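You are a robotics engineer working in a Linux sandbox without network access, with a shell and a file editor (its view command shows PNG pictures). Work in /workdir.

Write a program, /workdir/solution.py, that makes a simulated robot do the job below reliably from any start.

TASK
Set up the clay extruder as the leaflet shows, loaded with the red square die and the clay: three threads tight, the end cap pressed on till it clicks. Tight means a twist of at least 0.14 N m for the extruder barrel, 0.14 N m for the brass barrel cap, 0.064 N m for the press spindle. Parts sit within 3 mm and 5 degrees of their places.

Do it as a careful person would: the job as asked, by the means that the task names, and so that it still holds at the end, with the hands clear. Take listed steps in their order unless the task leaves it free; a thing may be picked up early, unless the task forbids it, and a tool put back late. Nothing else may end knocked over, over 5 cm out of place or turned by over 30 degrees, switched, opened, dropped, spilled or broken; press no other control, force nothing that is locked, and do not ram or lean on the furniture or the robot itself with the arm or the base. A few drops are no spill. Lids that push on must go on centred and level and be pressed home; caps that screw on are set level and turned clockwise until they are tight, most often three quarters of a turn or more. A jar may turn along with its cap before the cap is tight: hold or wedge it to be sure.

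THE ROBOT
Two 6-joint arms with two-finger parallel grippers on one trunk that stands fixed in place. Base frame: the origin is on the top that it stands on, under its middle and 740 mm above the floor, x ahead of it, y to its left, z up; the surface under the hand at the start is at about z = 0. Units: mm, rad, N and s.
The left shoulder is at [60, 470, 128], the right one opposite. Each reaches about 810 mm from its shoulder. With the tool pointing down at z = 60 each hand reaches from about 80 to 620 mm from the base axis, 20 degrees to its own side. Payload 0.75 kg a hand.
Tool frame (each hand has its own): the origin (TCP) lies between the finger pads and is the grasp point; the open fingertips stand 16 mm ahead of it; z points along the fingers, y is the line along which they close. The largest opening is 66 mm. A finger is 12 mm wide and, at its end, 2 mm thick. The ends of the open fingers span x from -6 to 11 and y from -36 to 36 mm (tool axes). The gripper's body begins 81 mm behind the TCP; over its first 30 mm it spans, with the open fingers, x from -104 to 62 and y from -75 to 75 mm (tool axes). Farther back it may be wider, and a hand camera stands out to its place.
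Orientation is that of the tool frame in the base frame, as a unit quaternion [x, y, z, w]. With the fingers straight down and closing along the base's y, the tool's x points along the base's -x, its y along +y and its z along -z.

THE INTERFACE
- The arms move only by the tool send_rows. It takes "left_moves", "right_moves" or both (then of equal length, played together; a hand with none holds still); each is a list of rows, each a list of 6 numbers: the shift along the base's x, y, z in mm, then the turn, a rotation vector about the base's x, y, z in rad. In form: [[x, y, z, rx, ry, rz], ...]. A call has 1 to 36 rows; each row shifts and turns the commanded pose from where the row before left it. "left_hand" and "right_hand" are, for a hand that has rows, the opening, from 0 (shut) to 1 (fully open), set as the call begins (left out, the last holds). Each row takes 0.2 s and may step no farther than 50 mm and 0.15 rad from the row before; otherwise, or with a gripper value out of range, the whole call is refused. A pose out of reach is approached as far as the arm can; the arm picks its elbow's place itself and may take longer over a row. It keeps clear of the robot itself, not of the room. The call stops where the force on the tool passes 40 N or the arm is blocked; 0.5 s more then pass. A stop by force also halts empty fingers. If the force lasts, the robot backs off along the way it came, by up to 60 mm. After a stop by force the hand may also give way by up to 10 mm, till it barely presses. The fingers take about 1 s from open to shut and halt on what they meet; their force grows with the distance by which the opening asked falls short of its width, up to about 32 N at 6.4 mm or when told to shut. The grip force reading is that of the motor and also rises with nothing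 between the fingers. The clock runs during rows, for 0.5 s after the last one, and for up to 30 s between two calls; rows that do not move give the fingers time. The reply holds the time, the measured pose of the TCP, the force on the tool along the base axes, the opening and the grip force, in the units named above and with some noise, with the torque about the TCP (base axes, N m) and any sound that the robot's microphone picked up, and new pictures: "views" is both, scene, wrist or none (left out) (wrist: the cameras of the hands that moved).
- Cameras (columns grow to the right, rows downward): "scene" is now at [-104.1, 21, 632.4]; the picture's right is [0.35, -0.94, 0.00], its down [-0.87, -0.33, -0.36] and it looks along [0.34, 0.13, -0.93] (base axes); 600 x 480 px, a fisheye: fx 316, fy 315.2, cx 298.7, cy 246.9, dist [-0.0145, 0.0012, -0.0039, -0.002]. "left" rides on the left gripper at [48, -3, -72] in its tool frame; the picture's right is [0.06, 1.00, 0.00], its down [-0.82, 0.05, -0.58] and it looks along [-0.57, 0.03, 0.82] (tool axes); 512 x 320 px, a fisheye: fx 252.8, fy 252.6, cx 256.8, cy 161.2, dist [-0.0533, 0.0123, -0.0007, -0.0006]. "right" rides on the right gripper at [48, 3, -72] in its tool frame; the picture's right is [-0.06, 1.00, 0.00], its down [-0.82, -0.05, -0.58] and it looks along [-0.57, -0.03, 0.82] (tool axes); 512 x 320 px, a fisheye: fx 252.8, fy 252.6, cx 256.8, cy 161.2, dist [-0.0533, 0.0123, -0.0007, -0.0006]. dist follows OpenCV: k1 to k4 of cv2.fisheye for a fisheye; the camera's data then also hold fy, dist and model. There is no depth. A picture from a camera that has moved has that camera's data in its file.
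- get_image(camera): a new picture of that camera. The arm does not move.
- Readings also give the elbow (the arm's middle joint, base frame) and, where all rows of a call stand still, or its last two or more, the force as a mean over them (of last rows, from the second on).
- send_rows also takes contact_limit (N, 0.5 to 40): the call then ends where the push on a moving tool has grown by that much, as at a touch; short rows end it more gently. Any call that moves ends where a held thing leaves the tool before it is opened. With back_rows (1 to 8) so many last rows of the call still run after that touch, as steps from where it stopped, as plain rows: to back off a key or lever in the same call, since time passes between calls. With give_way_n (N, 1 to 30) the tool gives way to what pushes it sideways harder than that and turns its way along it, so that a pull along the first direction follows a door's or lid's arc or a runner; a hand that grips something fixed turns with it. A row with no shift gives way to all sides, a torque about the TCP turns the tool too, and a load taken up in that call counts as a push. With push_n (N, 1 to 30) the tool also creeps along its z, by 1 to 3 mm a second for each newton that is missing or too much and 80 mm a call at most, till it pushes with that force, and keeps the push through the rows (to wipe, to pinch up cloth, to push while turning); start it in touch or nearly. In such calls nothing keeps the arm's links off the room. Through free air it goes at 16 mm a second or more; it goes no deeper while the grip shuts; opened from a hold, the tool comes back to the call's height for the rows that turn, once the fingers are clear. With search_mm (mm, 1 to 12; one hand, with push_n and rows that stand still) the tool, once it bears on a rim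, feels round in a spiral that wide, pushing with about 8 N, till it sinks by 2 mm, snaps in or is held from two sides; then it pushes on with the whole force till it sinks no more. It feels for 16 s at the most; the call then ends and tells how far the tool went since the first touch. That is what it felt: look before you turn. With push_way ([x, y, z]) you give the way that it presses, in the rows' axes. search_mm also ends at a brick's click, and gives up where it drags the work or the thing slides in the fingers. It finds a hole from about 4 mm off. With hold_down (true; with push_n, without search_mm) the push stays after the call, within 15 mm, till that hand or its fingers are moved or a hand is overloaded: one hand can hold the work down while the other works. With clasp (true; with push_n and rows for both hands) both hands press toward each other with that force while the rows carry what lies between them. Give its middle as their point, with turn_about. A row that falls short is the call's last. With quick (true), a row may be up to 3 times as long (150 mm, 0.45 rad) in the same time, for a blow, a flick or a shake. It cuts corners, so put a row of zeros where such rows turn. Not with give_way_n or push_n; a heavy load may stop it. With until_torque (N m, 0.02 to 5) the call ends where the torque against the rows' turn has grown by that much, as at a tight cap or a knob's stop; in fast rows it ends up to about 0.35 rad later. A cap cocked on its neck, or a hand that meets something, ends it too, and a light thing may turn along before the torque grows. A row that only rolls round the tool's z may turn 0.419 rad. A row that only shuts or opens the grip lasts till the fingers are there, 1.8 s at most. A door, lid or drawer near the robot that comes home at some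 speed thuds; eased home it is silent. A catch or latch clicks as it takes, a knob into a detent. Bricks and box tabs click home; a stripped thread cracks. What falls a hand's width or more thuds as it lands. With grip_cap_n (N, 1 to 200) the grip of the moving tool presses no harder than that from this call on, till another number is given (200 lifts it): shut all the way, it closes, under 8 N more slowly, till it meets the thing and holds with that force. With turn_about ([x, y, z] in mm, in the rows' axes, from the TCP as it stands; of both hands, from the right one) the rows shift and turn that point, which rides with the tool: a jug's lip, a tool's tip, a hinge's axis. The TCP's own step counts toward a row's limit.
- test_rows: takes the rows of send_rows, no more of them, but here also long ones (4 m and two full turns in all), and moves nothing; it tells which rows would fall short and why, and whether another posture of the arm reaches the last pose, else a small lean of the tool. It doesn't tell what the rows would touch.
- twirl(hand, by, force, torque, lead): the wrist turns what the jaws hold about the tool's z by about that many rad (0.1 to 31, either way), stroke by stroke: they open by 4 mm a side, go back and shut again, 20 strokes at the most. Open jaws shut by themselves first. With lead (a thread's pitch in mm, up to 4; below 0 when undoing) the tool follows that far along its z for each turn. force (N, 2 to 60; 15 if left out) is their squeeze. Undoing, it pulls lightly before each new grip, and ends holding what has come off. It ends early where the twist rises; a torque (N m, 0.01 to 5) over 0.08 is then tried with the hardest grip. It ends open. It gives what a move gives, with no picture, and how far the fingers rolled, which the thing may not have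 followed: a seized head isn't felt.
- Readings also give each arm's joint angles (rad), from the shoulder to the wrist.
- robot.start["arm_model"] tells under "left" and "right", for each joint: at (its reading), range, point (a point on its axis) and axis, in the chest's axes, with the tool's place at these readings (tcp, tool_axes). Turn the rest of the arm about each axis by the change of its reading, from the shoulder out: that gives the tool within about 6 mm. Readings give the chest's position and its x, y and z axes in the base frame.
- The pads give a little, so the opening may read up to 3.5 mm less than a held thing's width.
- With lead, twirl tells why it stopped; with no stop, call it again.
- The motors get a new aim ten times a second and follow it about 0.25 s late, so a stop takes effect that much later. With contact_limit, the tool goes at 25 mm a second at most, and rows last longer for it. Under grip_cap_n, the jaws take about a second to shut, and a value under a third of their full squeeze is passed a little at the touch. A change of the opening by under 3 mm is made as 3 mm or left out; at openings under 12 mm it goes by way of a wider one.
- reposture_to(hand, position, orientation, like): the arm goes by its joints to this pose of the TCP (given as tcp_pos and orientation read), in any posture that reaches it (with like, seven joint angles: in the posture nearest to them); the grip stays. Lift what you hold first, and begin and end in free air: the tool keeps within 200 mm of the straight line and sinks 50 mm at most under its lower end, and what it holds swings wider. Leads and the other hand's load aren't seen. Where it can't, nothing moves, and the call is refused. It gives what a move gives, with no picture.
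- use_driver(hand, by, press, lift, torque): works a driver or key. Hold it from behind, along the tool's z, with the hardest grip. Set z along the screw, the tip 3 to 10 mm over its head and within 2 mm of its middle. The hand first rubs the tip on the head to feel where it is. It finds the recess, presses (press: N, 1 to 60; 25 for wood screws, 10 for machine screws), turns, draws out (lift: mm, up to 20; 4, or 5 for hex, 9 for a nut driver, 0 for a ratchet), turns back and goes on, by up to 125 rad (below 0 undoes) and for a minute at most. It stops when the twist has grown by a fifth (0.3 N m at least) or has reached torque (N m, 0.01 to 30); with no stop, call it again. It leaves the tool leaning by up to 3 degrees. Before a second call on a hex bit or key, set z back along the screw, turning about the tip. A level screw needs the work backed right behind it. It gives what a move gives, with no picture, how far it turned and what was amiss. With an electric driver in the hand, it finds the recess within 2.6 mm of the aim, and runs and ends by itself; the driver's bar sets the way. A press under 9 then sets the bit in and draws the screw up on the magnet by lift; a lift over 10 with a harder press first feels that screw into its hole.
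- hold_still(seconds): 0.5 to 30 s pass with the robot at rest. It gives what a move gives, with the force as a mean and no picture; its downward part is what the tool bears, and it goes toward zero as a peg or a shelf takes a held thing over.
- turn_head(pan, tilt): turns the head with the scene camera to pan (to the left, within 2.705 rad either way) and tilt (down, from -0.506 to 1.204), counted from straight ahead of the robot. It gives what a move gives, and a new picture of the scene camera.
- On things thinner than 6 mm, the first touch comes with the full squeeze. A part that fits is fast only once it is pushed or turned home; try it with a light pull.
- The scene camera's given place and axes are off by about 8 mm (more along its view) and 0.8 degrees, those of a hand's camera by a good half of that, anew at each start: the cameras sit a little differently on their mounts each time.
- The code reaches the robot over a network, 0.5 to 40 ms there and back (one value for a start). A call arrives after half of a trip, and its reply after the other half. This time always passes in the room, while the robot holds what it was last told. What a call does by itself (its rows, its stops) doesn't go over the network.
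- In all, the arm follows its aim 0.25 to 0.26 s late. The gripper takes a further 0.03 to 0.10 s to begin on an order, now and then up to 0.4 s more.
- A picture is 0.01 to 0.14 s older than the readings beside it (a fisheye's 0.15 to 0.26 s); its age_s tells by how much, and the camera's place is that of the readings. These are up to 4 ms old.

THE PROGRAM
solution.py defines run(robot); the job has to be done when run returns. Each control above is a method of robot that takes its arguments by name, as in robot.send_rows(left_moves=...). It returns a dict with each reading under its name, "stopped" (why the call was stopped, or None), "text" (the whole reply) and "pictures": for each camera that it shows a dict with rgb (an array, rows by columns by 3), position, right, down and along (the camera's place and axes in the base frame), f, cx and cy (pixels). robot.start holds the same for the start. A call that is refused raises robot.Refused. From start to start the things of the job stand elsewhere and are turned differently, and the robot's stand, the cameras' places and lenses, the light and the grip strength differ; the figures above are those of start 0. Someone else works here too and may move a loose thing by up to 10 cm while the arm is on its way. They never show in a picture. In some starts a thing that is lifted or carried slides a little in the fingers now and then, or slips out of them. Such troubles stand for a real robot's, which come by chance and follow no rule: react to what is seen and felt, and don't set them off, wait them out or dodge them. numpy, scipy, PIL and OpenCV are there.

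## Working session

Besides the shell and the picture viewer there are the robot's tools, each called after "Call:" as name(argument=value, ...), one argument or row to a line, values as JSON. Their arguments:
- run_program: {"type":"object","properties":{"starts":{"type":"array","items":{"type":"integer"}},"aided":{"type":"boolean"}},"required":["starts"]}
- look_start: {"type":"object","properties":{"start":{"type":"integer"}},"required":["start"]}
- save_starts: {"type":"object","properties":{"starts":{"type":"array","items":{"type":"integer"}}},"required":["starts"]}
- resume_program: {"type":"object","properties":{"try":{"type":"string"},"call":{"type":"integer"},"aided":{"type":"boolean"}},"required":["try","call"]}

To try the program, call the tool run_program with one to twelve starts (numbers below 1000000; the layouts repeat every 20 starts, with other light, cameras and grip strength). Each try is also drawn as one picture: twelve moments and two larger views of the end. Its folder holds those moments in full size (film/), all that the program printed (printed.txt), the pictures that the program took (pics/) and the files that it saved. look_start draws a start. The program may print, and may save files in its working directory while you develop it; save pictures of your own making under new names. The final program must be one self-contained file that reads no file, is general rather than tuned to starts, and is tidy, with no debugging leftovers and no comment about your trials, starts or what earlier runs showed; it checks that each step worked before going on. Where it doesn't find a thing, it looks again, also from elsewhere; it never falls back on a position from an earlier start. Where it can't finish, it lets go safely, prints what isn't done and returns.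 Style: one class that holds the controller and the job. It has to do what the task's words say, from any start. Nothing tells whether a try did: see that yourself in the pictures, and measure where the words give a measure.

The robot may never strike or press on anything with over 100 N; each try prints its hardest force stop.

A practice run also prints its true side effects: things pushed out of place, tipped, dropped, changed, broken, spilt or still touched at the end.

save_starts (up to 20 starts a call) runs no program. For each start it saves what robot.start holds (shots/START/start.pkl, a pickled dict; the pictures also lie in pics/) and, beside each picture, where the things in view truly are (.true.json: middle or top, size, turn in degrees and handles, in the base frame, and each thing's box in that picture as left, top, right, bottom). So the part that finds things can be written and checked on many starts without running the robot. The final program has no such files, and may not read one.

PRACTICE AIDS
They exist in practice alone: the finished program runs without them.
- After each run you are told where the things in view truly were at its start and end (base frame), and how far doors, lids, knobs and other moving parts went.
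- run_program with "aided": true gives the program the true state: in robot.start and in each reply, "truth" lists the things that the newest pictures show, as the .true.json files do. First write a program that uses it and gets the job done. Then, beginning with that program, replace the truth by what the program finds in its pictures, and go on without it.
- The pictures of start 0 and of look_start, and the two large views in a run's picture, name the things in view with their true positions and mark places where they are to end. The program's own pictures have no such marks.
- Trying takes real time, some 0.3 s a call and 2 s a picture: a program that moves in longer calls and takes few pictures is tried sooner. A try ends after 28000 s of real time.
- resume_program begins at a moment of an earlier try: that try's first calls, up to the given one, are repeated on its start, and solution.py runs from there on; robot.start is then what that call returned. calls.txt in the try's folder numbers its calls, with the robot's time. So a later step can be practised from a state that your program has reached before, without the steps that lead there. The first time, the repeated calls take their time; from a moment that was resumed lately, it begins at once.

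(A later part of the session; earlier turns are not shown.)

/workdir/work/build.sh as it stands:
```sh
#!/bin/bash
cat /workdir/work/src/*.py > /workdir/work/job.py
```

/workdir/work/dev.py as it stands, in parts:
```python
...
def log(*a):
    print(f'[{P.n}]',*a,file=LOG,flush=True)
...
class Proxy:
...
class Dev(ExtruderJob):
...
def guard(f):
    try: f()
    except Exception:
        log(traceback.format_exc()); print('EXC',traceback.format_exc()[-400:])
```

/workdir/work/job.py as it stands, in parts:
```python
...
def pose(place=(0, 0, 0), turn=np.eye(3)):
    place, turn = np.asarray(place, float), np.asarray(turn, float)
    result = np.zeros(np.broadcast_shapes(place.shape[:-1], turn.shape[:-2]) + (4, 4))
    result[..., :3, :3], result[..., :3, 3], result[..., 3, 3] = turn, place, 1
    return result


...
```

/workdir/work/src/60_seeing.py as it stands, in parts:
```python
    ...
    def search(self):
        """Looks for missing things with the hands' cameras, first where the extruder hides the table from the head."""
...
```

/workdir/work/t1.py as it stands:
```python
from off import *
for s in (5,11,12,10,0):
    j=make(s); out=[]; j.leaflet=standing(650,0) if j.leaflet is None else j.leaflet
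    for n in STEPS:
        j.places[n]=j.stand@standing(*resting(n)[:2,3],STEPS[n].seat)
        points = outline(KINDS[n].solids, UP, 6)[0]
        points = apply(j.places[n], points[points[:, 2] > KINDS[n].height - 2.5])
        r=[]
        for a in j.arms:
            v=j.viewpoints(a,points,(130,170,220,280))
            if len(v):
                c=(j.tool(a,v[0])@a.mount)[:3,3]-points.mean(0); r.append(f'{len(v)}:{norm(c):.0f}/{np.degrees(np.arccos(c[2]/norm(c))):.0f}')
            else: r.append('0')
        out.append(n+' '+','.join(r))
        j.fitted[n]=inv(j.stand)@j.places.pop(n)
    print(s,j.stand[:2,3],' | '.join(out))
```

View /workdir/work/a.png

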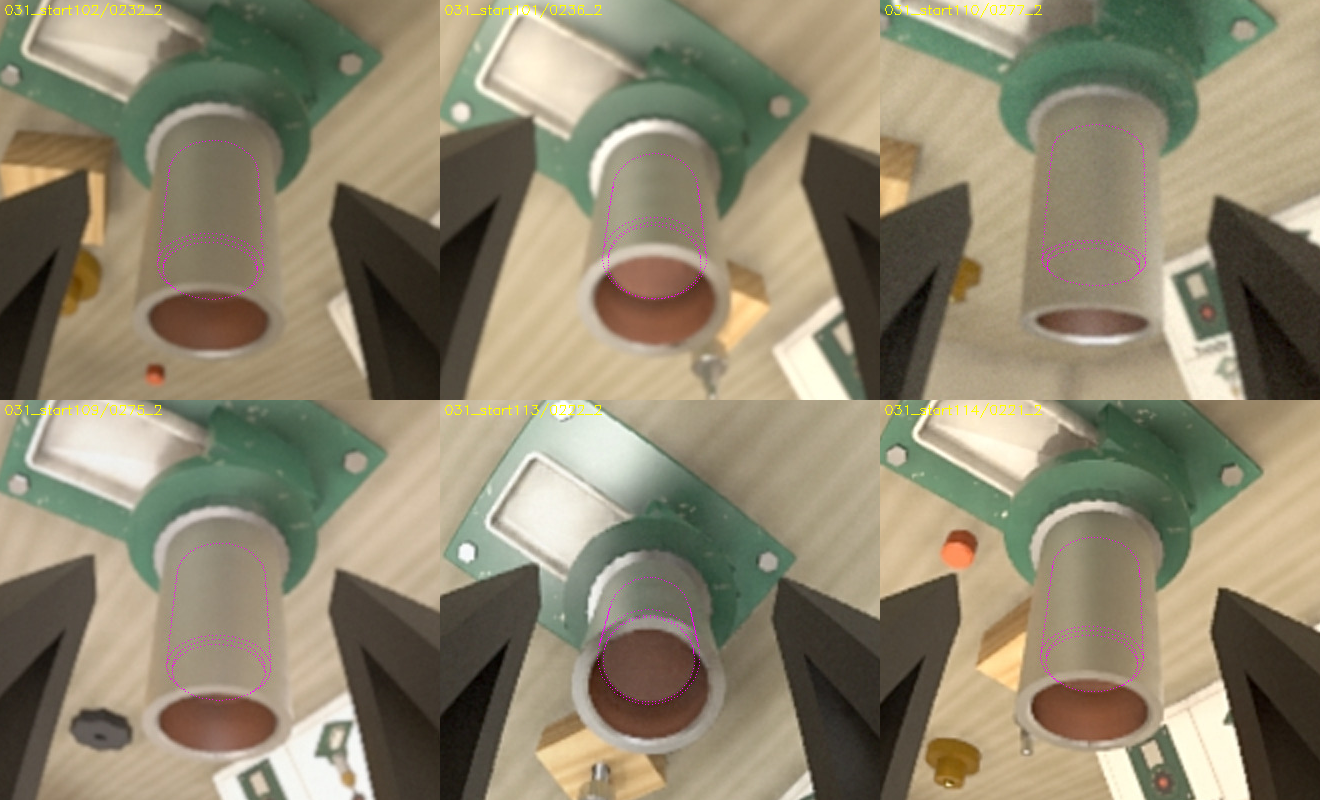

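```bash
cd /workdir/work; export OMP_NUM_THREADS=1 OPENBLAS_NUM_THREADS=1; sed -i 's/for s in (3,2,11,12,0):/for s in (5,11,12,10,0):/; s/j=make(s); out=\[\]/j=make(s); out=[]; j.leaflet=standing(650,0) if j.leaflet is None else j.leaflet/' t1.py; python t1.py 2>&1 | tail -6 | cut -c1-330; grep -c "" job.py; grep -n "def viewpoints" -A16 job.py | head -20
```

```text
5 [350. -70.] tray 16:220/38,41:220/24 | die 27:220/52,77:170/24 | barrel 30:170/52,78:170/38 | clay 13:170/52,32:170/38 | piston 24:170/52,76:170/38 | cap 24:170/67,72:170/38 | spindle 15:130/67,52:130/52 | wheel 15:170/67,43:170/52 | end cap 10:170/67,38:170/52
11 [250.  80.] tray 40:220/24,18:220/38 | die 86:170/24,37:170/38 | barrel 100:170/38,36:170/52 | clay 39:170/24,9:170/38 | piston 92:170/38,33:170/52 | cap 90:170/38,30:170/52 | spindle 83:130/38,26:130/67 | wheel 60:170/38,24:170/67 | end cap 51:170/52,22:170/67
12 [250.  80.] tray 40:220/24,15:220/38 | die 85:170/24,38:170/38 | barrel 100:170/38,36:170/52 | clay 39:170/24,9:170/38 | piston 92:170/38,33:170/52 | cap 90:170/38,30:170/52 | spindle 83:130/38,26:130/67 | wheel 60:170/38,24:170/67 | end cap 51:170/52,22:170/67
10 [350.  30.] tray 39:220/24,27:220/38 | die 65:170/38,41:170/38 | barrel 59:170/38,42:170/52 | clay 13:170/38,9:170/38 | piston 57:170/38,34:170/52 | cap 53:170/38,30:170/52 | spindle 38:130/52,27:130/67 | wheel 32:170/52,24:170/67 | end cap 30:170/52,22:170/67
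0 [350. -20.] tray 32:220/38,38:220/38 | die 45:170/38,64:170/38 | barrel 43:170/52,57:170/38 | clay 13:170/38,19:170/38 | piston 42:170/52,54:170/38 | cap 34:170/52,53:170/52 | spindle 29:130/67,35:130/52 | wheel 24:170/67,31:170/52 | end cap 24:170/67,28:170/52
1683
1026:    def viewpoints(self, arm, points, distances):
1027-        """Postures above all loose things from which the hand's camera sees most of some points, best first."""
1028-        target, back = np.mean(points, 0), inv(self.stand)
1029-        options = lattice(np.arctan2(*(target - arm.shoulder)[1::-1]) + span(1.6, 0.4), (0, 0.25, 0.5, 0.75), distances)
1030-        cameras = pose(target, pointing(options[:, 0], options[:, 1]) @ arm.mount[:3, :3] @ about(0, 0.2))
1031-        cameras = cameras @ pose(np.outer(-options[:, 2], UP))
1032-        joints = self.postures(arm, cameras @ inv(arm.mount))
1033-        cost = awkwardness(joints) + options[:, 2] / 100
1034-        cost[self.clearance(arm, joints, FULL_OPENING, self.obstacles(arm) + [(TABLE, standing(z=70))]) < 40] = np.inf
1035-        seen = np.isfinite(cost) * [np.mean(~hidden(self.stack(), apply(back, points), eye))
1036-                                    for eye in apply(back, cameras[:, :3, 3])]
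1037-        cost[seen < 0.7 * seen.max()] = np.inf
1038-        return joints[np.argsort(cost)[:np.isfinite(cost).sum()]]
1039-
1040-    def look_round(self, arm, points, distances, count):
1041-        """Yields pictures of some points from postures that differ as much as can be."""
1042-        self.park(self.other(arm))
```

```bash
cd /workdir/work; cat > final.sh <<'EOF'
#!/bin/bash
# writes the self-contained program
cd /workdir/work; ./build.sh; grep -v 'self\.trace2\?(' job.py > /workdir/solution.py; awk 'length>120{print FILENAME": "FNR" too long"}' /workdir/solution.py
EOF
cat > devsol.sh <<'EOF'
#!/bin/bash
cd /workdir/work; ./build.sh; cat > /workdir/solution.py <<'E'
import sys; sys.path.insert(0,'/workdir/work')
from dev import *
def run(robot):
    guard(Dev(Proxy(robot)).run)
E
EOF
cat > sb <<'EOF'
#!/bin/bash
# sb run : setbacks per start
for d in /workdir/runs/$1_start*; do echo == ${d##*start}; grep -E "SETBACK|Trace" $d/log.txt | sed -E 's/; the commanded pose[^<]*/ /; s/advance advance/adv/; s/take take/take/; s/ +/ /g; s/SETBACK //; s/the (left|right) arm was stopped: stopped in row [0-9]+ //' | cut -c1-140 | awk '{k=$0; sub(/^\[[0-9]+\] /,"",k); if(k!=p) print; else n++; p=k} END{if(n) print "(+"n" repeats)"}' | head -${N:-6}; done
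EOF
chmod +x final.sh devsol.sh sb; ./devsol.sh; df -h /workdir | tail -1; du -sh ../runs
```

```text
/dev/vda        252G   11G   71G  13% /
8.4G	../runs
```

Call:
run_program(
  starts=[120,121,122,123,124,125,126,127,128,129,130,131],
  aided=true,
)

```text
start 120: the program ran to its end; ended at 1208 s after 619 calls; force stops 0; side effects: none; picture: runs/032_start120/film.png
truly, at the start (base frame, mm): catch tray middle [354.0, 218.0, 9.0], turned -155.0 degrees; square die middle [488.0, 328.0, 9.0], turned -71.0 degrees; terracotta clay roll middle [33.0, 147.0, 25.0], turned 127.0 degrees; piston middle [124.0, 51.0, 16.0], turned -53.0 degrees; hand wheel middle [221.0, -119.0, 7.0], turned -129.0 degrees; extruder barrel middle [344.0, 399.0, 44.0], turned 6.0 degrees; brass barrel cap middle [275.0, 95.0, 18.0], turned 75.0 degrees; press spindle middle [322.0, -168.0, 51.0], turned -82.0 degrees; end cap middle [205.0, -241.0, 8.0], turned 87.0 degrees; spindle block middle [322.0, -168.0, 16.0], turned -82.0 degrees; round die middle [250.0, 180.0, 9.0], turned -90.0 degrees; triangle die middle [250.0, 320.0, 9.0], turned -90.0 degrees; leaflet middle [610.0, 28.0, 133.0], turned -93.0 degrees
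truly, at the end (base frame, mm): catch tray middle [320.0, -21.0, 17.0], turned -89.0 degrees; piston middle [350.0, -19.0, 144.0], turned -75.0 degrees; hand wheel middle [350.0, -19.0, 235.0], turned -117.0 degrees; extruder barrel middle [350.0, -20.0, 104.0], turned -10.0 degrees; brass barrel cap middle [350.0, -20.0, 157.0], turned 110.0 degrees; press spindle middle [350.0, -20.0, 207.0], turned -53.0 degrees; end cap middle [350.0, -20.0, 250.0], turned 97.0 degrees; triangle die middle [250.0, 320.0, 9.0], turned -90.0 degrees; spindle block middle [321.0, -168.0, 16.0], turned -82.0 degrees; round die middle [250.0, 180.0, 9.0], turned -90.0 degrees
The extruder is set up.

start 121: the program ran to its end; ended at 1103 s after 579 calls; force stops 0; side effects: none; picture: runs/032_start121/film.png
truly, at the start (base frame, mm): catch tray middle [144.0, 117.0, 9.0], turned 73.0 degrees; square die middle [208.0, -134.0, 9.0], turned -69.0 degrees; terracotta clay roll middle [415.0, 202.0, 25.0], turned -61.0 degrees; piston middle [442.0, 136.0, 16.0], turned 45.0 degrees; hand wheel middle [483.0, -290.0, 7.0], turned 161.0 degrees; extruder barrel middle [341.0, 272.0, 44.0], turned 76.0 degrees; brass barrel cap middle [147.0, -333.0, 18.0], turned 125.0 degrees; press spindle middle [445.0, -102.0, 51.0], turned -84.0 degrees; end cap middle [126.0, -131.0, 8.0], turned -121.0 degrees; round die middle [250.0, 180.0, 9.0], turned -90.0 degrees; spindle block middle [445.0, -102.0, 16.0], turned -84.0 degrees; leaflet middle [626.0, 91.0, 133.0], turned -91.0 degrees; triangle die middle [250.0, 320.0, 9.0], turned -90.0 degrees
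truly, at the end (base frame, mm): catch tray middle [320.0, -21.0, 17.0], turned 90.0 degrees; piston middle [350.0, -20.0, 144.0], turned 28.0 degrees; hand wheel middle [350.0, -20.0, 235.0], turned -153.0 degrees; extruder barrel middle [350.0, -20.0, 104.0], turned 81.0 degrees; brass barrel cap middle [350.0, -20.0, 157.0], turned 174.0 degrees; press spindle middle [350.0, -20.0, 207.0], turned -38.0 degrees; end cap middle [350.0, -20.0, 250.0], turned -127.0 degrees; triangle die middle [250.0, 320.0, 9.0], turned -90.0 degrees; round die middle [250.0, 180.0, 9.0], turned -90.0 degrees; spindle block middle [445.0, -103.0, 16.0], turned -84.0 degrees
The extruder is set up.

start 122: the program ran to its end; ended at 1557 s after 760 calls; force stops 0; side effects: ex die round was pushed out of place; picture: runs/032_start122/film.png
truly, at the start (base frame, mm): catch tray middle [206.0, -172.0, 9.0], turned -8.0 degrees; square die middle [271.0, 28.0, 9.0], turned 152.0 degrees; terracotta clay roll middle [454.0, 225.0, 25.0], turned 162.0 degrees; piston middle [68.0, -163.0, 16.0], turned -148.0 degrees; hand wheel middle [335.0, -472.0, 7.0], turned 95.0 degrees; extruder barrel middle [322.0, 112.0, 44.0], turned -39.0 degrees; brass barrel cap middle [343.0, -271.0, 18.0], turned 112.0 degrees; press spindle middle [308.0, -178.0, 51.0], turned -67.0 degrees; end cap middle [482.0, -386.0, 8.0], turned -137.0 degrees; spindle block middle [308.0, -178.0, 16.0], turned -67.0 degrees; triangle die middle [250.0, 270.0, 9.0], turned -90.0 degrees; celadon glaze jar middle [710.0, 430.0, 43.0], turned -110.0 degrees; round die middle [250.0, 130.0, 9.0], turned -90.0 degrees
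truly, at the end (base frame, mm): catch tray middle [320.0, -69.0, 17.0], turned -90.0 degrees; square die middle [351.0, -70.0, 69.0], turned 179.0 degrees; terracotta clay roll middle [454.0, 225.0, 25.0], turned 162.0 degrees; piston middle [68.0, -163.0, 16.0], turned -148.0 degrees; hand wheel middle [335.0, -472.0, 7.0], turned 95.0 degrees; extruder barrel middle [192.0, 43.0, 26.0], turned 43.0 degrees; brass barrel cap middle [343.0, -271.0, 18.0], turned 112.0 degrees; press spindle middle [308.0, -178.0, 51.0], turned -67.0 degrees; end cap middle [482.0, -386.0, 8.0], turned -137.0 degrees; triangle die middle [250.0, 270.0, 9.0], turned -90.0 degrees; round die middle [253.0, 216.0, 9.0], turned -94.0 degrees; spindle block middle [308.0, -178.0, 16.0], turned -67.0 degrees
Not done: barrel, clay, piston, cap, spindle, wheel, end cap.

start 123: the program ran to its end; ended at 1184 s after 613 calls; force stops 0; side effects: none; picture: runs/032_start123/film.png
truly, at the start (base frame, mm): catch tray middle [188.0, 175.0, 9.0], turned 18.0 degrees; square die middle [391.0, 212.0, 9.0], turned -61.0 degrees; terracotta clay roll middle [454.0, 61.0, 25.0], turned 78.0 degrees; piston middle [169.0, -58.0, 16.0], turned 50.0 degrees; hand wheel middle [490.0, -275.0, 7.0], turned -99.0 degrees; extruder barrel middle [454.0, 408.0, 44.0], turned 38.0 degrees; brass barrel cap middle [141.0, -322.0, 18.0], turned -40.0 degrees; press spindle middle [400.0, -35.0, 51.0], turned -120.0 degrees; end cap middle [436.0, -165.0, 8.0], turned -2.0 degrees; spindle block middle [400.0, -35.0, 16.0], turned -120.0 degrees; round die middle [250.0, 280.0, 9.0], turned -90.0 degrees; leaflet middle [639.0, 129.0, 133.0], turned -88.0 degrees; triangle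 die middle [250.0, 420.0, 9.0], turned -90.0 degrees
truly, at the end (base frame, mm): catch tray middle [320.0, 79.0, 17.0], turned 90.0 degrees; hand wheel middle [350.0, 80.0, 235.0], turned -17.0 degrees; extruder barrel middle [350.0, 80.0, 104.0], turned 78.0 degrees; brass barrel cap middle [350.0, 80.0, 157.0], turned 91.0 degrees; press spindle middle [350.0, 80.0, 207.0], turned -81.0 degrees; end cap middle [350.0, 80.0, 250.0], turned 50.0 degrees; triangle die middle [250.0, 420.0, 9.0], turned -90.0 degrees; round die middle [250.0, 280.0, 9.0], turned -90.0 degrees
The extruder is set up.

start 124: the program ran to its end; ended at 1157 s after 608 calls; force stops 0; side effects: none; picture: runs/032_start124/film.png
truly, at the start (base frame, mm): catch tray middle [285.0, 173.0, 9.0], turned 17.0 degrees; square die middle [377.0, 193.0, 9.0], turned -54.0 degrees; terracotta clay roll middle [459.0, 300.0, 25.0], turned 59.0 degrees; piston middle [407.0, 96.0, 16.0], turned 14.0 degrees; hand wheel middle [350.0, -329.0, 7.0], turned -8.0 degrees; extruder barrel middle [43.0, 106.0, 44.0], turned 166.0 degrees; brass barrel cap middle [134.0, -65.0, 18.0], turned 89.0 degrees; press spindle middle [250.0, -147.0, 51.0], turned -109.0 degrees; end cap middle [114.0, -291.0, 8.0], turned 61.0 degrees; spindle block middle [250.0, -147.0, 16.0], turned -109.0 degrees; round die middle [200.0, 180.0, 9.0], turned -90.0 degrees; leaflet middle [608.0, 5.0, 133.0], turned -88.0 degrees; triangle die middle [200.0, 320.0, 9.0], turned -90.0 degrees
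truly, at the end (base frame, mm): catch tray middle [270.0, -20.0, 17.0], turned 90.0 degrees; hand wheel middle [300.0, -21.0, 235.0], turned 49.0 degrees; extruder barrel middle [300.0, -20.0, 104.0], turned -169.0 degrees; brass barrel cap middle [300.0, -20.0, 157.0], turned 148.0 degrees; press spindle middle [300.0, -20.0, 207.0], turned -71.0 degrees; end cap middle [300.0, -20.0, 250.0], turned 15.0 degrees; triangle die middle [200.0, 320.0, 9.0], turned -90.0 degrees; spindle block middle [249.0, -148.0, 16.0], turned -109.0 degrees; round die middle [200.0, 180.0, 9.0], turned -90.0 degrees; celadon glaze jar middle [660.0, 480.0, 43.0], turned -110.0 degrees
The extruder is set up.

start 125: the program ran to its end; ended at 1230 s after 634 calls; force stops 0; side effects: none; picture: runs/032_start125/film.png
truly, at the start (base frame, mm): catch tray middle [397.0, 241.0, 9.0], turned -27.0 degrees; square die middle [171.0, -46.0, 9.0], turned 99.0 degrees; terracotta clay roll middle [341.0, 54.0, 25.0], turned 77.0 degrees; piston middle [233.0, -316.0, 16.0], turned 40.0 degrees; hand wheel middle [274.0, -409.0, 7.0], turned -162.0 degrees; extruder barrel middle [442.0, -84.0, 44.0], turned 119.0 degrees; brass barrel cap middle [156.0, -170.0, 18.0], turned -123.0 degrees; press spindle middle [337.0, -193.0, 51.0], turned -64.0 degrees; end cap middle [456.0, 47.0, 8.0], turned -168.0 degrees; spindle block middle [337.0, -193.0, 16.0], turned -64.0 degrees; round die middle [250.0, 130.0, 9.0], turned -90.0 degrees; triangle die middle [250.0, 270.0, 9.0], turned -90.0 degrees; leaflet middle [626.0, 39.0, 133.0], turned -99.0 degrees
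truly, at the end (base frame, mm): catch tray middle [320.0, -71.0, 17.0], turned 90.0 degrees; hand wheel middle [350.0, -70.0, 235.0], turned -118.0 degrees; extruder barrel middle [350.0, -70.0, 104.0], turned -150.0 degrees; brass barrel cap middle [350.0, -70.0, 157.0], turned -94.0 degrees; press spindle middle [350.0, -70.0, 207.0], turned 0.0 degrees; end cap middle [350.0, -70.0, 250.0], turned 111.0 degrees; triangle die middle [250.0, 270.0, 9.0], turned -90.0 degrees; spindle block middle [337.0, -194.0, 16.0], turned -64.0 degrees; round die middle [250.0, 130.0, 9.0], turned -90.0 degrees
The extruder is set up.

start 126: the program ran to its end; ended at 1507 s after 771 calls; force stops 0; side effects: none; picture: runs/032_start126/film.png
truly, at the start (base frame, mm): catch tray middle [339.0, 213.0, 9.0], turned 167.0 degrees; square die middle [193.0, 384.0, 9.0], turned 63.0 degrees; terracotta clay roll middle [237.0, 296.0, 25.0], turned -158.0 degrees; piston middle [95.0, -214.0, 16.0], turned -163.0 degrees; hand wheel middle [199.0, -371.0, 7.0], turned 172.0 degrees; extruder barrel middle [400.0, 18.0, 44.0], turned -86.0 degrees; brass barrel cap middle [235.0, 105.0, 18.0], turned -162.0 degrees; press spindle middle [237.0, -160.0, 51.0], turned -93.0 degrees; end cap middle [230.0, -242.0, 8.0], turned -150.0 degrees; spindle block middle [237.0, -160.0, 16.0], turned -93.0 degrees; round die middle [150.0, 180.0, 9.0], turned -90.0 degrees; leaflet middle [554.0, 16.0, 133.0], turned -92.0 degrees; triangle die middle [150.0, 320.0, 9.0], turned -90.0 degrees
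truly, at the end (base frame, mm): catch tray middle [220.0, -20.0, 17.0], turned -89.0 degrees; hand wheel middle [250.0, -20.0, 235.0], turned 157.0 degrees; extruder barrel middle [250.0, -20.0, 104.0], turned -37.0 degrees; brass barrel cap middle [250.0, -20.0, 157.0], turned -124.0 degrees; press spindle middle [250.0, -20.0, 207.0], turned -25.0 degrees; end cap middle [250.0, -20.0, 250.0], turned -134.0 degrees; triangle die middle [150.0, 320.0, 9.0], turned -90.0 degrees; spindle block middle [237.0, -162.0, 16.0], turned -93.0 degrees; round die middle [150.0, 180.0, 9.0], turned -90.0 degrees; celadon glaze jar middle [610.0, 480.0, 43.0], turned -110.0 degrees
The extruder is set up.

start 127: the program ran to its end; ended at 2325 s after 1113 calls; force stops 0; side effects: none; picture: runs/032_start127/film.png
truly, at the start (base frame, mm): catch tray middle [174.0, 62.0, 9.0], turned -178.0 degrees; square die middle [403.0, 356.0, 9.0], turned 36.0 degrees; terracotta clay roll middle [397.0, 125.0, 25.0], turned -157.0 degrees; piston middle [186.0, -129.0, 16.0], turned -165.0 degrees; hand wheel middle [456.0, -395.0, 7.0], turned 28.0 degrees; extruder barrel middle [314.0, 100.0, 44.0], turned -104.0 degrees; brass barrel cap middle [59.0, -165.0, 18.0], turned -163.0 degrees; press spindle middle [396.0, -166.0, 51.0], turned -88.0 degrees; end cap middle [288.0, -199.0, 8.0], turned -21.0 degrees; round die middle [250.0, 180.0, 9.0], turned -90.0 degrees; spindle block middle [396.0, -166.0, 16.0], turned -88.0 degrees; leaflet middle [584.0, -104.0, 133.0], turned -86.0 degrees; triangle die middle [250.0, 320.0, 9.0], turned -90.0 degrees
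truly, at the end (base frame, mm): catch tray middle [320.0, -19.0, 17.0], turned 90.0 degrees; hand wheel middle [456.0, -395.0, 7.0], turned 28.0 degrees; extruder barrel middle [350.0, -20.0, 104.0], turned -75.0 degrees; brass barrel cap middle [350.0, -20.0, 157.0], turned -172.0 degrees; press spindle middle [395.0, -165.0, 51.0], turned -90.0 degrees; end cap middle [288.0, -199.0, 8.0], turned -21.0 degrees; triangle die middle [250.0, 320.0, 9.0], turned -90.0 degrees; round die middle [250.0, 180.0, 9.0], turned -90.0 degrees; spindle block middle [395.0, -166.0, 16.0], turned -88.0 degrees; leaflet middle [584.0, -104.0, 133.0], turned -86.0 degrees
Not done: spindle, wheel, end cap.

start 128: the program ran to its end; ended at 1186 s after 601 calls; force stops 0; side effects: none; picture: runs/032_start128/film.png
truly, at the start (base frame, mm): catch tray middle [271.0, 225.0, 9.0], turned -16.0 degrees; square die middle [112.0, 350.0, 9.0], turned -125.0 degrees; terracotta clay roll middle [34.0, 114.0, 25.0], turned -25.0 degrees; piston middle [107.0, 203.0, 16.0], turned -167.0 degrees; hand wheel middle [117.0, -265.0, 7.0], turned 73.0 degrees; extruder barrel middle [308.0, 449.0, 44.0], turned -176.0 degrees; brass barrel cap middle [347.0, -136.0, 18.0], turned 127.0 degrees; press spindle middle [231.0, -104.0, 51.0], turned -90.0 degrees; end cap middle [51.0, -104.0, 8.0], turned -13.0 degrees; spindle block middle [231.0, -104.0, 16.0], turned -90.0 degrees; leaflet middle [526.0, 94.0, 133.0], turned -86.0 degrees; round die middle [150.0, 280.0, 9.0], turned -90.0 degrees; triangle die middle [150.0, 420.0, 9.0], turned -90.0 degrees
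truly, at the end (base frame, mm): catch tray middle [220.0, 81.0, 17.0], turned 90.0 degrees; hand wheel middle [250.0, 80.0, 235.0], turned 160.0 degrees; extruder barrel middle [250.0, 80.0, 104.0], turned -165.0 degrees; brass barrel cap middle [250.0, 80.0, 157.0], turned -167.0 degrees; press spindle middle [250.0, 80.0, 207.0], turned -23.0 degrees; end cap middle [250.0, 80.0, 250.0], turned 12.0 degrees; triangle die middle [150.0, 420.0, 9.0], turned -90.0 degrees; round die middle [150.0, 280.0, 9.0], turned -90.0 degrees; spindle block middle [231.0, -103.0, 16.0], turned -90.0 degrees; celadon glaze jar middle [610.0, 580.0, 43.0], turned -110.0 degrees; leaflet middle [526.0, 94.0, 133.0], turned -86.0 degrees
The extruder is set up.

start 129: the program ran to its end; ended at 2581 s after 1145 calls; force stops 0; side effects: none; picture: runs/032_start129/film.png
truly, at the start (base frame, mm): catch tray middle [359.0, 196.0, 9.0], turned -113.0 degrees; square die middle [255.0, 424.0, 9.0], turned 168.0 degrees; terracotta clay roll middle [114.0, 295.0, 25.0], turned 95.0 degrees; piston middle [136.0, 184.0, 16.0], turned 70.0 degrees; hand wheel middle [335.0, -240.0, 7.0], turned 127.0 degrees; extruder barrel middle [405.0, -74.0, 44.0], turned 157.0 degrees; brass barrel cap middle [112.0, 46.0, 18.0], turned 95.0 degrees; press spindle middle [237.0, -155.0, 51.0], turned -110.0 degrees; end cap middle [232.0, -228.0, 8.0], turned -55.0 degrees; spindle block middle [237.0, -155.0, 16.0], turned -110.0 degrees; round die middle [200.0, 230.0, 9.0], turned -90.0 degrees; leaflet middle [577.0, -66.0, 133.0], turned -93.0 degrees; triangle die middle [200.0, 370.0, 9.0], turned -90.0 degrees
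truly, at the end (base frame, mm): catch tray middle [270.0, 29.0, 17.0], turned -90.0 degrees; hand wheel middle [335.0, -240.0, 7.0], turned 127.0 degrees; extruder barrel middle [300.0, 30.0, 104.0], turned -144.0 degrees; brass barrel cap middle [300.0, 30.0, 157.0], turned -177.0 degrees; press spindle middle [21.0, -217.0, 10.0], turned 139.0 degrees; end cap middle [232.0, -228.0, 8.0], turned -55.0 degrees; triangle die middle [200.0, 370.0, 9.0], turned -90.0 degrees; round die middle [200.0, 230.0, 9.0], turned -90.0 degrees; spindle block middle [237.0, -155.0, 16.0], turned -110.0 degrees; celadon glaze jar middle [660.0, 530.0, 43.0], turned -110.0 degrees
Not done: spindle, wheel, end cap.

start 130: the program ran to its end; ended at 1157 s after 602 calls; force stops 0; side effects: none; picture: runs/032_start130/film.png
truly, at the start (base frame, mm): catch tray middle [433.0, -44.0, 9.0], turned 164.0 degrees; square die middle [160.0, 245.0, 9.0], turned -97.0 degrees; terracotta clay roll middle [437.0, 242.0, 25.0], turned 41.0 degrees; piston middle [452.0, 115.0, 16.0], turned 172.0 degrees; hand wheel middle [118.0, -123.0, 7.0], turned 128.0 degrees; extruder barrel middle [298.0, 159.0, 44.0], turned -73.0 degrees; brass barrel cap middle [415.0, -299.0, 18.0], turned 70.0 degrees; press spindle middle [290.0, -155.0, 51.0], turned -77.0 degrees; end cap middle [167.0, -21.0, 8.0], turned -100.0 degrees; spindle block middle [290.0, -155.0, 16.0], turned -77.0 degrees; round die middle [250.0, 230.0, 9.0], turned -90.0 degrees; triangle die middle [250.0, 370.0, 9.0], turned -90.0 degrees; leaflet middle [662.0, 25.0, 133.0], turned -89.0 degrees
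truly, at the end (base frame, mm): catch tray middle [320.0, 31.0, 17.0], turned 90.0 degrees; hand wheel middle [350.0, 30.0, 235.0], turned 154.0 degrees; extruder barrel middle [350.0, 30.0, 104.0], turned -22.0 degrees; brass barrel cap middle [350.0, 30.0, 157.0], turned 112.0 degrees; press spindle middle [350.0, 30.0, 207.0], turned -21.0 degrees; end cap middle [350.0, 30.0, 250.0], turned -68.0 degrees; triangle die middle [250.0, 370.0, 9.0], turned -90.0 degrees; round die middle [250.0, 230.0, 9.0], turned -90.0 degrees; spindle block middle [291.0, -155.0, 16.0], turned -77.0 degrees
The extruder is set up.

start 131: the program ran to its end; ended at 2357 s after 976 calls; force stops 0; side effects: none; picture: runs/032_start131/film.png
truly, at the start (base frame, mm): catch tray middle [353.0, 241.0, 9.0], turned 28.0 degrees; square die middle [-24.0, 240.0, 9.0], turned 99.0 degrees; terracotta clay roll middle [246.0, 207.0, 25.0], turned 28.0 degrees; piston middle [104.0, -8.0, 16.0], turned -1.0 degrees; hand wheel middle [253.0, -281.0, 7.0], turned 177.0 degrees; extruder barrel middle [363.0, 75.0, 44.0], turned 175.0 degrees; brass barrel cap middle [97.0, -231.0, 18.0], turned -121.0 degrees; press spindle middle [302.0, -98.0, 51.0], turned -102.0 degrees; end cap middle [278.0, -12.0, 8.0], turned 173.0 degrees; spindle block middle [302.0, -98.0, 16.0], turned -102.0 degrees; leaflet middle [530.0, 61.0, 133.0], turned -88.0 degrees; round die middle [150.0, 280.0, 9.0], turned -90.0 degrees; triangle die middle [150.0, 420.0, 9.0], turned -90.0 degrees
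truly, at the end (base frame, mm): catch tray middle [220.0, 79.0, 17.0], turned 90.0 degrees; square die middle [249.0, 81.0, 69.0], turned -180.0 degrees; terracotta clay roll middle [246.0, 207.0, 25.0], turned 28.0 degrees; piston middle [104.0, -8.0, 16.0], turned -1.0 degrees; hand wheel middle [253.0, -281.0, 7.0], turned 177.0 degrees; extruder barrel middle [387.0, 223.0, 26.0], turned 41.0 degrees; brass barrel cap middle [97.0, -231.0, 18.0], turned -121.0 degrees; press spindle middle [302.0, -98.0, 51.0], turned -102.0 degrees; end cap middle [278.0, -12.0, 8.0], turned 173.0 degrees; triangle die middle [150.0, 420.0, 9.0], turned -90.0 degrees; round die middle [150.0, 280.0, 9.0], turned -90.0 degrees; spindle block middle [302.0, -98.0, 16.0], turned -102.0 degrees; celadon glaze jar middle [610.0, 580.0, 43.0], turned -110.0 degrees; leaflet middle [531.0, 61.0, 133.0], turned -88.0 degrees
Not done: barrel, clay, piston, cap, spindle, wheel, end cap.
```

```bash
cd /workdir/work; N=5 ./sb 032 2>&1 | head -60
```

```text
== 120
[212] (right hand): the held thing left the tool < adv pick rise glide
[589] the end cap does not go in < adv deliver install
(+1 repeats)
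== 121
== 122
[134] (right hand): the held thing left the tool < adv deliver bring carry hover travel glide
[190] the barrel is not seen on the extruder < adv inspect
[221] the barrel is not where it was < adv pick take examine
[298] the barrel is not seen on the extruder < adv inspect
[370] the barrel is not where it was < adv pick take examine
== 123
== 124
== 125
[552] the end cap does not go in < adv deliver install
(+1 repeats)
== 126
[105] the die is not where it was < adv take examine
[155] the die is not where it was < adv pick take examine
[638] the wheel is not where it was < adv pick take examine
[676] the wheel does not go in < adv deliver install
(+1 repeats)
== 127
[418] (right hand): the held thing left the tool < adv pick rise glide
[472] the spindle is not seen on the extruder < adv inspect
(+12 repeats)
== 128
[507] the wheel does not go in < adv deliver install
[565] the end cap does not go in < adv deliver install
== 129
[433] the fingers did not close on the spindle < adv deliver install screw screw regrip close_on
[456] the spindle is not seen on the extruder < take_stock inspect
[513] the spindle is not seen on the extruder < adv inspect
(+11 repeats)
== 130
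[63] the end cap is not seen in the fingers < adv set_aside carry check_grip check_grip
[66] the end cap is not seen in the fingers < take_stock free_hand set_aside carry check_grip check_grip
(+2 repeats)
== 131
[179] (left hand): the held thing left the tool < adv deliver bring carry hover travel glide
[240] the barrel is not seen on the extruder < adv inspect
(+12 repeats)
```

```bash
cd /workdir/work; show(){ awk -v a=$2 -v b=$3 '{n=substr($1,2)+0} n>=a&&n<=b' ../runs/$1/log.txt | grep -vE "${4:-^$}" | sed -E 's/ dq \[.*//; s/ +/ /g' | cut -c1-190; }; declare -f show > show.sh; show 032_start122 130 134 "fit "; echo; show 032_start131 174 179 "fit "; echo; show 032_start129 412 433 "fit "
```

```text
[130] go r settle 1 at [323.5 115.8 81.4] err [-0.3 -0.1 1.7]
[132] go r rise 5 at [324.7 116.2 99.6] err [ 0.1 0. -7. ]
[133] GRIP barrel est-true [ 3.8 6. -0.5] lean 0.4 true 1 at [-29.7 180.7 18.5]
[134] STOP send_rows stopped in row 5 (right hand): the held thing left the tool; the commanded pose is now the measured one
[134] go r travel 24 at [298. 49.3 180.2] err [-57.7 114.4 -5.4]
[134] SETBACK the right arm was stopped: stopped in row 5 (right hand): the held thing left the tool; the commanded pose is now the measured one < advance advance deliver bring carry hover t

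[174] go l settle 3 at [363.4 71. 114.5] err [0.1 0.3 1.5]
[175] go l take 6 at [363.6 70.4 78.5] err [ 0.3 -0.3 -0.4]
[177] go l rise 5 at [363.2 71.2 96.7] err [-0.5 0.8 -5.7]
[178] GRIP barrel est-true [-0.4 -2.1 -0.3] lean 0.3 true 0 at [111.7 -4. 19.7]
[179] STOP send_rows stopped in row 7 (left hand): the held thing left the tool; the commanded pose is now the measured one
[179] SOUND heard: thud thud
[179] go l travel 18 at [339.2 68.3 187.7] err [86.6 -9.9 6.3]
[179] SETBACK the left arm was stopped: stopped in row 7 (left hand): the held thing left the tool; the commanded pose is now the measured one < advance advance deliver bring carry hover tra

[412] GRIP spindle est-true [ 4. 14.4 0.2] lean 0.5 true 1 at [ -63.7 -184.9 47.9]
[413] go r travel 14 at [303.7 42.5 275.7] err [ 0.1 1. -4.2]
[414] GRIP spindle est-true [ 3. 14. 0.2] lean 0.4 true 1 at [ -0.1 0.8 206.9]
[415] go r carry 5 at [304.7 41.7 248.9] err [ 1.3 0.2 -2.5]
[416] GRIP spindle est-true [ 2.6 14.9 0.5] lean 0.5 true 1 at [ 1.6 -0.5 180.2]
[417] go r settle 3 at [304. 40.3 249.2] err [ 0.3 -1.5 -0.1]
[418] GRIP spindle est-true [ 3.6 14.8 0.8] lean 0.6 true 1 at [ 0.3 -1.3 180.5]
[419] go r lower 2 at [303.2 42.1 246.2] err [ 0.2 0.7 -0.2]
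[420] go r settle 3 at [302.2 40.4 245.7] err [-0.7 -1. -0.1]
[421] go r settle 3 at [302. 41. 247.3] err [-0.8 -0.4 1. ]
[422] go r settle 3 at [302. 41.5 248.2] err [-0.6 0.2 0.8]
[423] go r settle 3 at [302. 41.9 248.8] err [-0.6 0.6 0.8]
[424] go r settle 3 at [303. 41.3 248.7] err [ 0.5 -0.1 0.3]
[425] go r descend 9 at [305. 41.9 244.8] err [2. 0.5 5.9]
[426] GRIP spindle est-true [ 3.5 14.9 0.1] lean 2.3 true 2 at [ 4. 2. 175.8]
[426] LOWER spindle True 8 [ 4. 2. 175.8] lean 2 F[2.5 4.2 3.6] T[-0.1, 0.02, 0.0] open 20.6 grip 22.1 ([302.0, 31.0, 220.0], -72.0, 2, [175.0, 265.0])
[427] go r screw 18 at [300.3 46.1 244.8] err [0.8 1.7 6.4]
[427] tw spindle 0.239 0.1 -0.02 [ 1.6 3.6 175.7] 20.6
[428] go r screw 1 at [299.9 46. 244.9] err [0.5 1.3 2.5]
[428] tw spindle 0.25 0.08 -0.04 [ 1.1 2.7 175.8] 20.6
[429] go r relax 1 at [300.6 48.2 245. ] err [0.8 2.2 0.1]
[431] SOUND heard: thud, thud, thud thud, thud, thud
[431] go r regrip 15 at [307.2 43.2 244.7] err [2.7 0.5 0.7]
[432] go r settle 3 at [305.5 42.5 246.1] err [ 0.9 -0.1 0.9]
[433] SETBACK the fingers did not close on the spindle < advance advance deliver install screw screw regrip close_on
```

```bash
cd /workdir/work; cat > st_first.py <<'EOF'
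import sys,glob,re,numpy as np
for name in sys.argv[1].split(','):
  for f in sorted(sum((glob.glob(f'/workdir/runs/{r}_start*/log.txt') for r in sys.argv[2:]),[])):
    L=open(f).read().split('\n')
    for i,l in enumerate(L):
        if f'LOWER {name} True' in l:
            lo=re.search(r'True (\d+) \[([^\]]*)\] lean (\d+)',l); last=None
            for m in L[i+1:]:
                if ' relax ' in m: break
                if '  tw ' in m: last=m
            if not last: continue
            t=re.search(r'tw \S+ (\S+) \S+ \S+ \[([^\]]*)\]',last); p=np.array(t[2].split(),float); p0=np.array(lo[2].split(),float)
            tr=re.search(r'\], (\S+), (\d+), \[(\S+),',l[l.index('(['):]) if '([' in l else None
            print(name,f.split('/')[3][:3],f.split('start')[1][:3],'n',lo[1],'xy %.1f z %.1f lean %s true z %s |'%(np.hypot(*p0[:2]),p0[2],lo[3],tr and tr[3]),'turn',t[1],'xy %.1f z %.1f dz %.1f'%(np.hypot(*p[:2]),p[2],p[2]-p0[2]))
EOF
python st_first.py spindle 031 032
```

```text
spindle 031 101 n 4 xy 0.3 z 174.6 lean 1 true z 174.0 | turn 0.264 xy 1.8 z 173.4 dz -1.2
spindle 031 103 n 3 xy 0.8 z 175.2 lean 0 true z 174.0 | turn 0.431 xy 1.4 z 174.0 dz -1.2
spindle 031 105 n 10 xy 0.8 z 174.9 lean 1 true z 174.0 | turn 0.431 xy 1.1 z 173.4 dz -1.5
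spindle 031 107 n 3 xy 0.6 z 174.2 lean 1 true z 174.0 | turn 0.25 xy 1.6 z 172.1 dz -2.1
spindle 031 108 n 6 xy 0.1 z 174.4 lean 0 true z 174.0 | turn 0.486 xy 1.4 z 173.2 dz -1.2
spindle 031 113 n 3 xy 0.5 z 174.3 lean 0 true z 174.0 | turn 0.5 xy 2.0 z 173.2 dz -1.1
spindle 031 114 n 3 xy 0.1 z 174.4 lean 0 true z 174.0 | turn 0.431 xy 0.9 z 173.3 dz -1.1
spindle 031 115 n 4 xy 0.4 z 174.3 lean 0 true z 174.0 | turn 0.389 xy 1.4 z 173.5 dz -0.8
spindle 032 120 n 4 xy 0.6 z 175.4 lean 1 true z 174.0 | turn 0.236 xy 0.9 z 173.6 dz -1.8
spindle 032 121 n 3 xy 0.9 z 175.4 lean 1 true z 174.0 | turn 0.264 xy 1.9 z 174.1 dz -1.3
spindle 032 123 n 4 xy 0.4 z 174.7 lean 1 true z 174.0 | turn 0.431 xy 0.9 z 173.5 dz -1.2
spindle 032 124 n 6 xy 0.9 z 174.4 lean 1 true z 174.0 | turn 0.306 xy 1.2 z 173.2 dz -1.2
spindle 032 125 n 4 xy 0.4 z 174.1 lean 0 true z 174.0 | turn 0.417 xy 1.5 z 172.8 dz -1.3
spindle 032 126 n 10 xy 0.3 z 173.3 lean 0 true z 174.0 | turn 0.486 xy 0.3 z 172.8 dz -0.5
spindle 032 128 n 3 xy 0.4 z 174.3 lean 0 true z 174.0 | turn 0.5 xy 1.5 z 173.6 dz -0.7
spindle 032 129 n 8 xy 4.5 z 175.8 lean 2 true z 175.0 | turn 0.25 xy 2.9 z 175.8 dz 0.0
spindle 032 130 n 4 xy 0.4 z 174.7 lean 0 true z 174.0 | turn 0.319 xy 2.0 z 171.8 dz -2.9
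```

```bash
cd /workdir/work; . ./show.sh; python st_first.py barrel,cap 031 032 | awk '{print $1,$7,$9,$11,$14,"|",$17,$19,$23}' | column -c 200; grep -h "LOWER" ../runs/03[12]_start*/log.txt | grep -E "wheel|end cap|die|piston" | sed -E 's/ F\[.*grip [0-9.]+//; s/ +/ /g; s/^\[[0-9]+\] LOWER //; s/\(\[[^]]*\], //' | sort | awk '{printf "%s; ", $0} END{print ""}' | fold -w 220 | head -40
```

```text
die True 1 [-181.4 124.1 0.2] lean 0 105.0, 0, [0.0, 18.0]); die True 1 [-230.4 119.9 0.2] lean 1 89.0, 0, [0.0, 18.0]); die True 10 [ 0.5 -0.8 61.1] lean 1 90.0, 2, [60.0, 79.0]); die True 11 [ 0.3 0.6 60.9] lean 0 -180
.0, 0, [60.0, 78.0]); die True 11 [ 0.7 -0. 61.9] lean 0 -180.0, 1, [61.0, 80.0]); die True 11 [ 0.9 -0.6 60.9] lean 0 -90.0, 0, [60.0, 78.0]); die True 11 [ 0.9 -0.8 60.5] lean 0 0.0, 0, [61.0, 79.0]); die True 11 [ 1.1
 0.4 60.5] lean 0 91.0, 1, [60.0, 78.0]); die True 11 [-1.1 0. 61.4] lean 3 -90.0, 1, [60.0, 79.0]); die True 4 [ 0.1 -1. 60.8] lean 0 90.0, 1, [60.0, 79.0]); die True 4 [ 0.1 1.2 60.1] lean 1 90.0, 0, [60.0, 78.0]); die
 True 4 [ 0.2 -0.7 60.4] lean 1 -9.0, 0, [60.0, 78.0]); die True 4 [ 0.2 0. 60.9] lean 0 90.0, 0, [60.0, 78.0]); die True 4 [ 0.2 0.6 60.7] lean 0 91.0, 0, [60.0, 78.0]); die True 4 [ 0.7 -0.9 61.2] lean 0 0.0, 0, [61.0,
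 79.0]); die True 4 [-0.1 -0.1 60.8] lean 0 -90.0, 0, [60.0, 78.0]); die True 5 [ 0.1 -0.7 60.5] lean 0 -180.0, 0, [60.0, 78.0]); die True 5 [ 0.2 0.1 60.8] lean 0 -180.0, 0, [60.0, 78.0]); die True 5 [ 0.5 -0.6 60.8] le
an 0 -90.0, 1, [60.0, 78.0]); die True 5 [ 0.7 -0.7 60.7] lean 0 -90.0, 0, [60.0, 78.0]); die True 6 [ 0. -0.8 60.2] lean 0 -180.0, 0, [60.0, 78.0]); die True 6 [ 0.4 -0.4 61.7] lean 1 180.0, 0, [60.0, 78.0]); die True 6
 [ 1. 1. 61.5] lean 1 90.0, 0, [60.0, 78.0]); die True 6 [-0. 0.4 61.2] lean 0 -90.0, 0, [60.0, 78.0]); die True 6 [-0.3 -0.2 61.5] lean 0 0.0, 0, [60.0, 78.0]); die True 7 [ 0.4 0.4 60.3] lean 0 -90.0, 0, [60.0, 78.0]);
 die True 7 [ 0.6 0.5 60.4] lean 0 -90.0, 0, [60.0, 78.0]); die True 7 [ 1.1 0. 60.7] lean 0 -90.0, 1, [60.0, 79.0]); die True 8 [ 0.2 0.7 60.5] lean 0 -90.0, 0, [60.0, 78.0]); die True 9 [ 0.2 -0.6 61.2] lean 0 -180.0, 
0, [60.0, 78.0]); end cap False 10 [ -1.7 -2. 251.7] lean 1 12.0, 3, [251.0, 267.0]); end cap False 2 [-131.5 -174.3 6. ] lean 1 14.0, 0, [0.0, 15.0]); end cap False 8 [ -1.6 -1.6 250.3] lean 0 111.0, 2, [251.0, 266.0]);
 end cap False 9 [ -2.7 -0.7 251.2] lean 0 97.0, 2, [251.0, 267.0]); end cap False 9 [ 0.3 -1.2 249.8] lean 1 111.0, 2, [250.0, 265.0]); end cap True 1 [-133.3 -179.4 -4.5] lean 0 15.0, 1, [0.0, 16.0]); end cap True 1 [-
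169. -100.8 1.4] lean 0 -113.0, 4, [0.0, 16.0]); end cap True 1 [-171.8 2.4 0. ] lean 1 131.0, 0, [0.0, 15.0]); end cap True 1 [-181.6 4.8 0.5] lean 1 162.0, 0, [0.0, 15.0]); end cap True 1 [-182.2 -24.6 0.3] lean 0 29.0
, 1, [0.0, 15.0]); end cap True 1 [-184.5 100.9 0.2] lean 1 -99.0, 1, [0.0, 16.0]); end cap True 1 [-231.8 179.4 0. ] lean 1 146.0, 0, [0.0, 15.0]); end cap True 11 [ -0.5 -0.5 243.8] lean 0 61.0, 2, [243.0, 259.0]); end
 cap True 14 [ 0.4 -0.1 243.8] lean 0 12.0, 2, [243.0, 259.0]); end cap True 4 [ -0. -0.9 243.7] lean 1 -127.0, 2, [244.0, 259.0]); end cap True 4 [ -0.1 -0.2 242.7] lean 1 -37.0, 1, [243.0, 259.0]); end cap True 4 [ -0.
3 -0.1 243.3] lean 0 111.0, 2, [243.0, 259.0]); end cap True 4 [ -0.5 -0.6 243.5] lean 0 15.0, 2, [243.0, 259.0]); end cap True 4 [ -0.6 0.4 243.4] lean 1 -66.0, 2, [243.0, 259.0]); end cap True 4 [ -0.7 0. 243.9] lean 1
 -149.0, 2, [244.0, 260.0]); end cap True 4 [ -0.7 0.4 243.8] lean 0 50.0, 2, [243.0, 259.0]); end cap True 5 [ -0.7 0.7 244.2] lean 1 35.0, 3, [243.0, 259.0]); end cap True 5 [ -0.9 -0.6 243.5] lean 0 -126.0, 1, [244.0,
 259.0]); end cap True 6 [ -0.1 -0.9 243.6] lean 4 142.0, 2, [243.0, 259.0]); end cap True 6 [ 0.2 -0.1 243.8] lean 2 97.0, 0, [244.0, 259.0]); end cap True 7 [ -0.1 -0.4 243.7] lean 1 -134.0, 3, [243.0, 259.0]); end cap
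 True 7 [ -0.3 -0.2 243.5] lean 0 73.0, 2, [243.0, 259.0]); piston True 10 [ 0.3 -0.9 129.8] lean 0 31.0, 0, [130.0, 162.0]); piston True 3 [ -0. -0. 128.] lean 0 86.0, 1, [128.0, 161.0]); piston True 3 [ -0. 0.2 128.9] 
lean 0 -38.0, 0, [129.0, 161.0]); piston True 3 [ -0.1 0.4 129.2] lean 0 10.0, 0, [128.0, 160.0]); piston True 3 [ -0.2 0.6 130.3] lean 0 -6.0, 0, [130.0, 162.0]); piston True 3 [ -0.5 -0. 128.7] lean 0 -2.0, 0, [129.0, 
162.0]); piston True 3 [ -0.5 0.2 131.3] lean 0 173.0, 2, [131.0, 164.0]); piston True 3 [ -0.7 -0.1 128.2] lean 0 50.0, 1, [128.0, 160.0]); piston True 3 [ -0.7 0.1 128.9] lean 0 74.0, 2, [128.0, 162.0]); piston True 3 
[ 0.4 0.7 128.2] lean 0 49.0, 0, [128.0, 160.0]); piston True 4 [ -0.1 -0.5 130.4] lean 0 174.0, 1, [130.0, 162.0]); piston True 4 [ -0.1 0.1 128.9] lean 0 10.0, 2, [128.0, 161.0]); piston True 4 [ -0.1 0.2 130.7] lean 0
 -141.0, 1, [131.0, 164.0]); piston True 4 [ 0.1 0.4 129.9] lean 0 162.0, 0, [129.0, 161.0]); piston True 7 [ 0.2 -0.7 131.5] lean 1 72.0, 1, [131.0, 164.0]); piston True 7 [ 0.5 -1. 130.6] lean 0 173.0, 0, [130.0, 163.0
]); piston True 8 [ 0.8 -0.4 129. ] lean 0 -74.0, 0, [128.0, 160.0]); piston True 9 [ 0.5 -0.8 130.1] lean 0 18.0, 2, [129.0, 163.0]); piston True 9 [ 0.9 0.7 129.9] lean 0 179.0, 1, [130.0, 162.0]); wheel False 10 [ -1.
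9 -1.1 249.7] lean 0 160.0, 0, [249.0, 263.0]); wheel False 9 [ -0.6 -2.1 250. ] lean 1 157.0, 1, [249.0, 264.0]); wheel True 1 [ 143.4 -235.8 -0.2] lean 1 119.0, 0, [0.0, 14.0]); wheel True 1 [-232.4 -17.3 0.4] lean 0 -
45.0, 0, [0.0, 14.0]); wheel True 1 [-233.7 -194.5 0.4] lean 1 45.0, 0, [0.0, 14.0]); wheel True 1 [-246.4 -204.7 0.6] lean 1 -46.0, 0, [0.0, 14.0]); wheel True 10 [ -0.4 -0.8 229. ] lean 1 49.0, 1, [228.0, 243.0]); whee
l True 11 [ -0.2 -0.4 229.4] lean 1 160.0, 2, [228.0, 244.0]); wheel True 4 [ -0.2 0. 228. ] lean 0 -17.0, 0, [228.0, 242.0]); wheel True 4 [ -0.4 0.7 229. ] lean 0 -19.0, 1, [228.0, 242.0]); wheel True 4 [ 0.1 0.6 229.3
] lean 0 76.0, 1, [228.0, 242.0]); wheel True 4 [ 0.2 0.5 228.5] lean 1 155.0, 1, [228.0, 243.0]); wheel True 5 [ -0. -0.1 229. ] lean 1 -154.0, 0, [228.0, 242.0]); wheel True 5 [ -0.2 -0.1 229.9] lean 1 -117.0, 0, [228.
0, 242.0]); wheel True 5 [ -0.5 -0.8 228.6] lean 1 -118.0, 1, [228.0, 243.0]); wheel True 5 [ -0.5 -0.9 228.5] lean 1 -69.0, 1, [228.0, 243.0]); wheel True 5 [ -0.7 0.3 227.6] lean 1 74.0, 1, [228.0, 243.0]); wheel True 
5 [ 0.2 0.2 228.5] lean 0 -30.0, 0, [228.0, 242.0]); wheel True 7 [ 0.1 -0. 228.7] lean 1 -179.0, 1, [228.0, 243.0]); wheel True 8 [ -0. -0.5 229.1] lean 0 157.0, 2, [227.0, 243.0]); wheel True 9 [ -0.7 -0.5 228.7] lean 
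1 -137.0, 1, [228.0, 242.0]); bash: column: command not found
```

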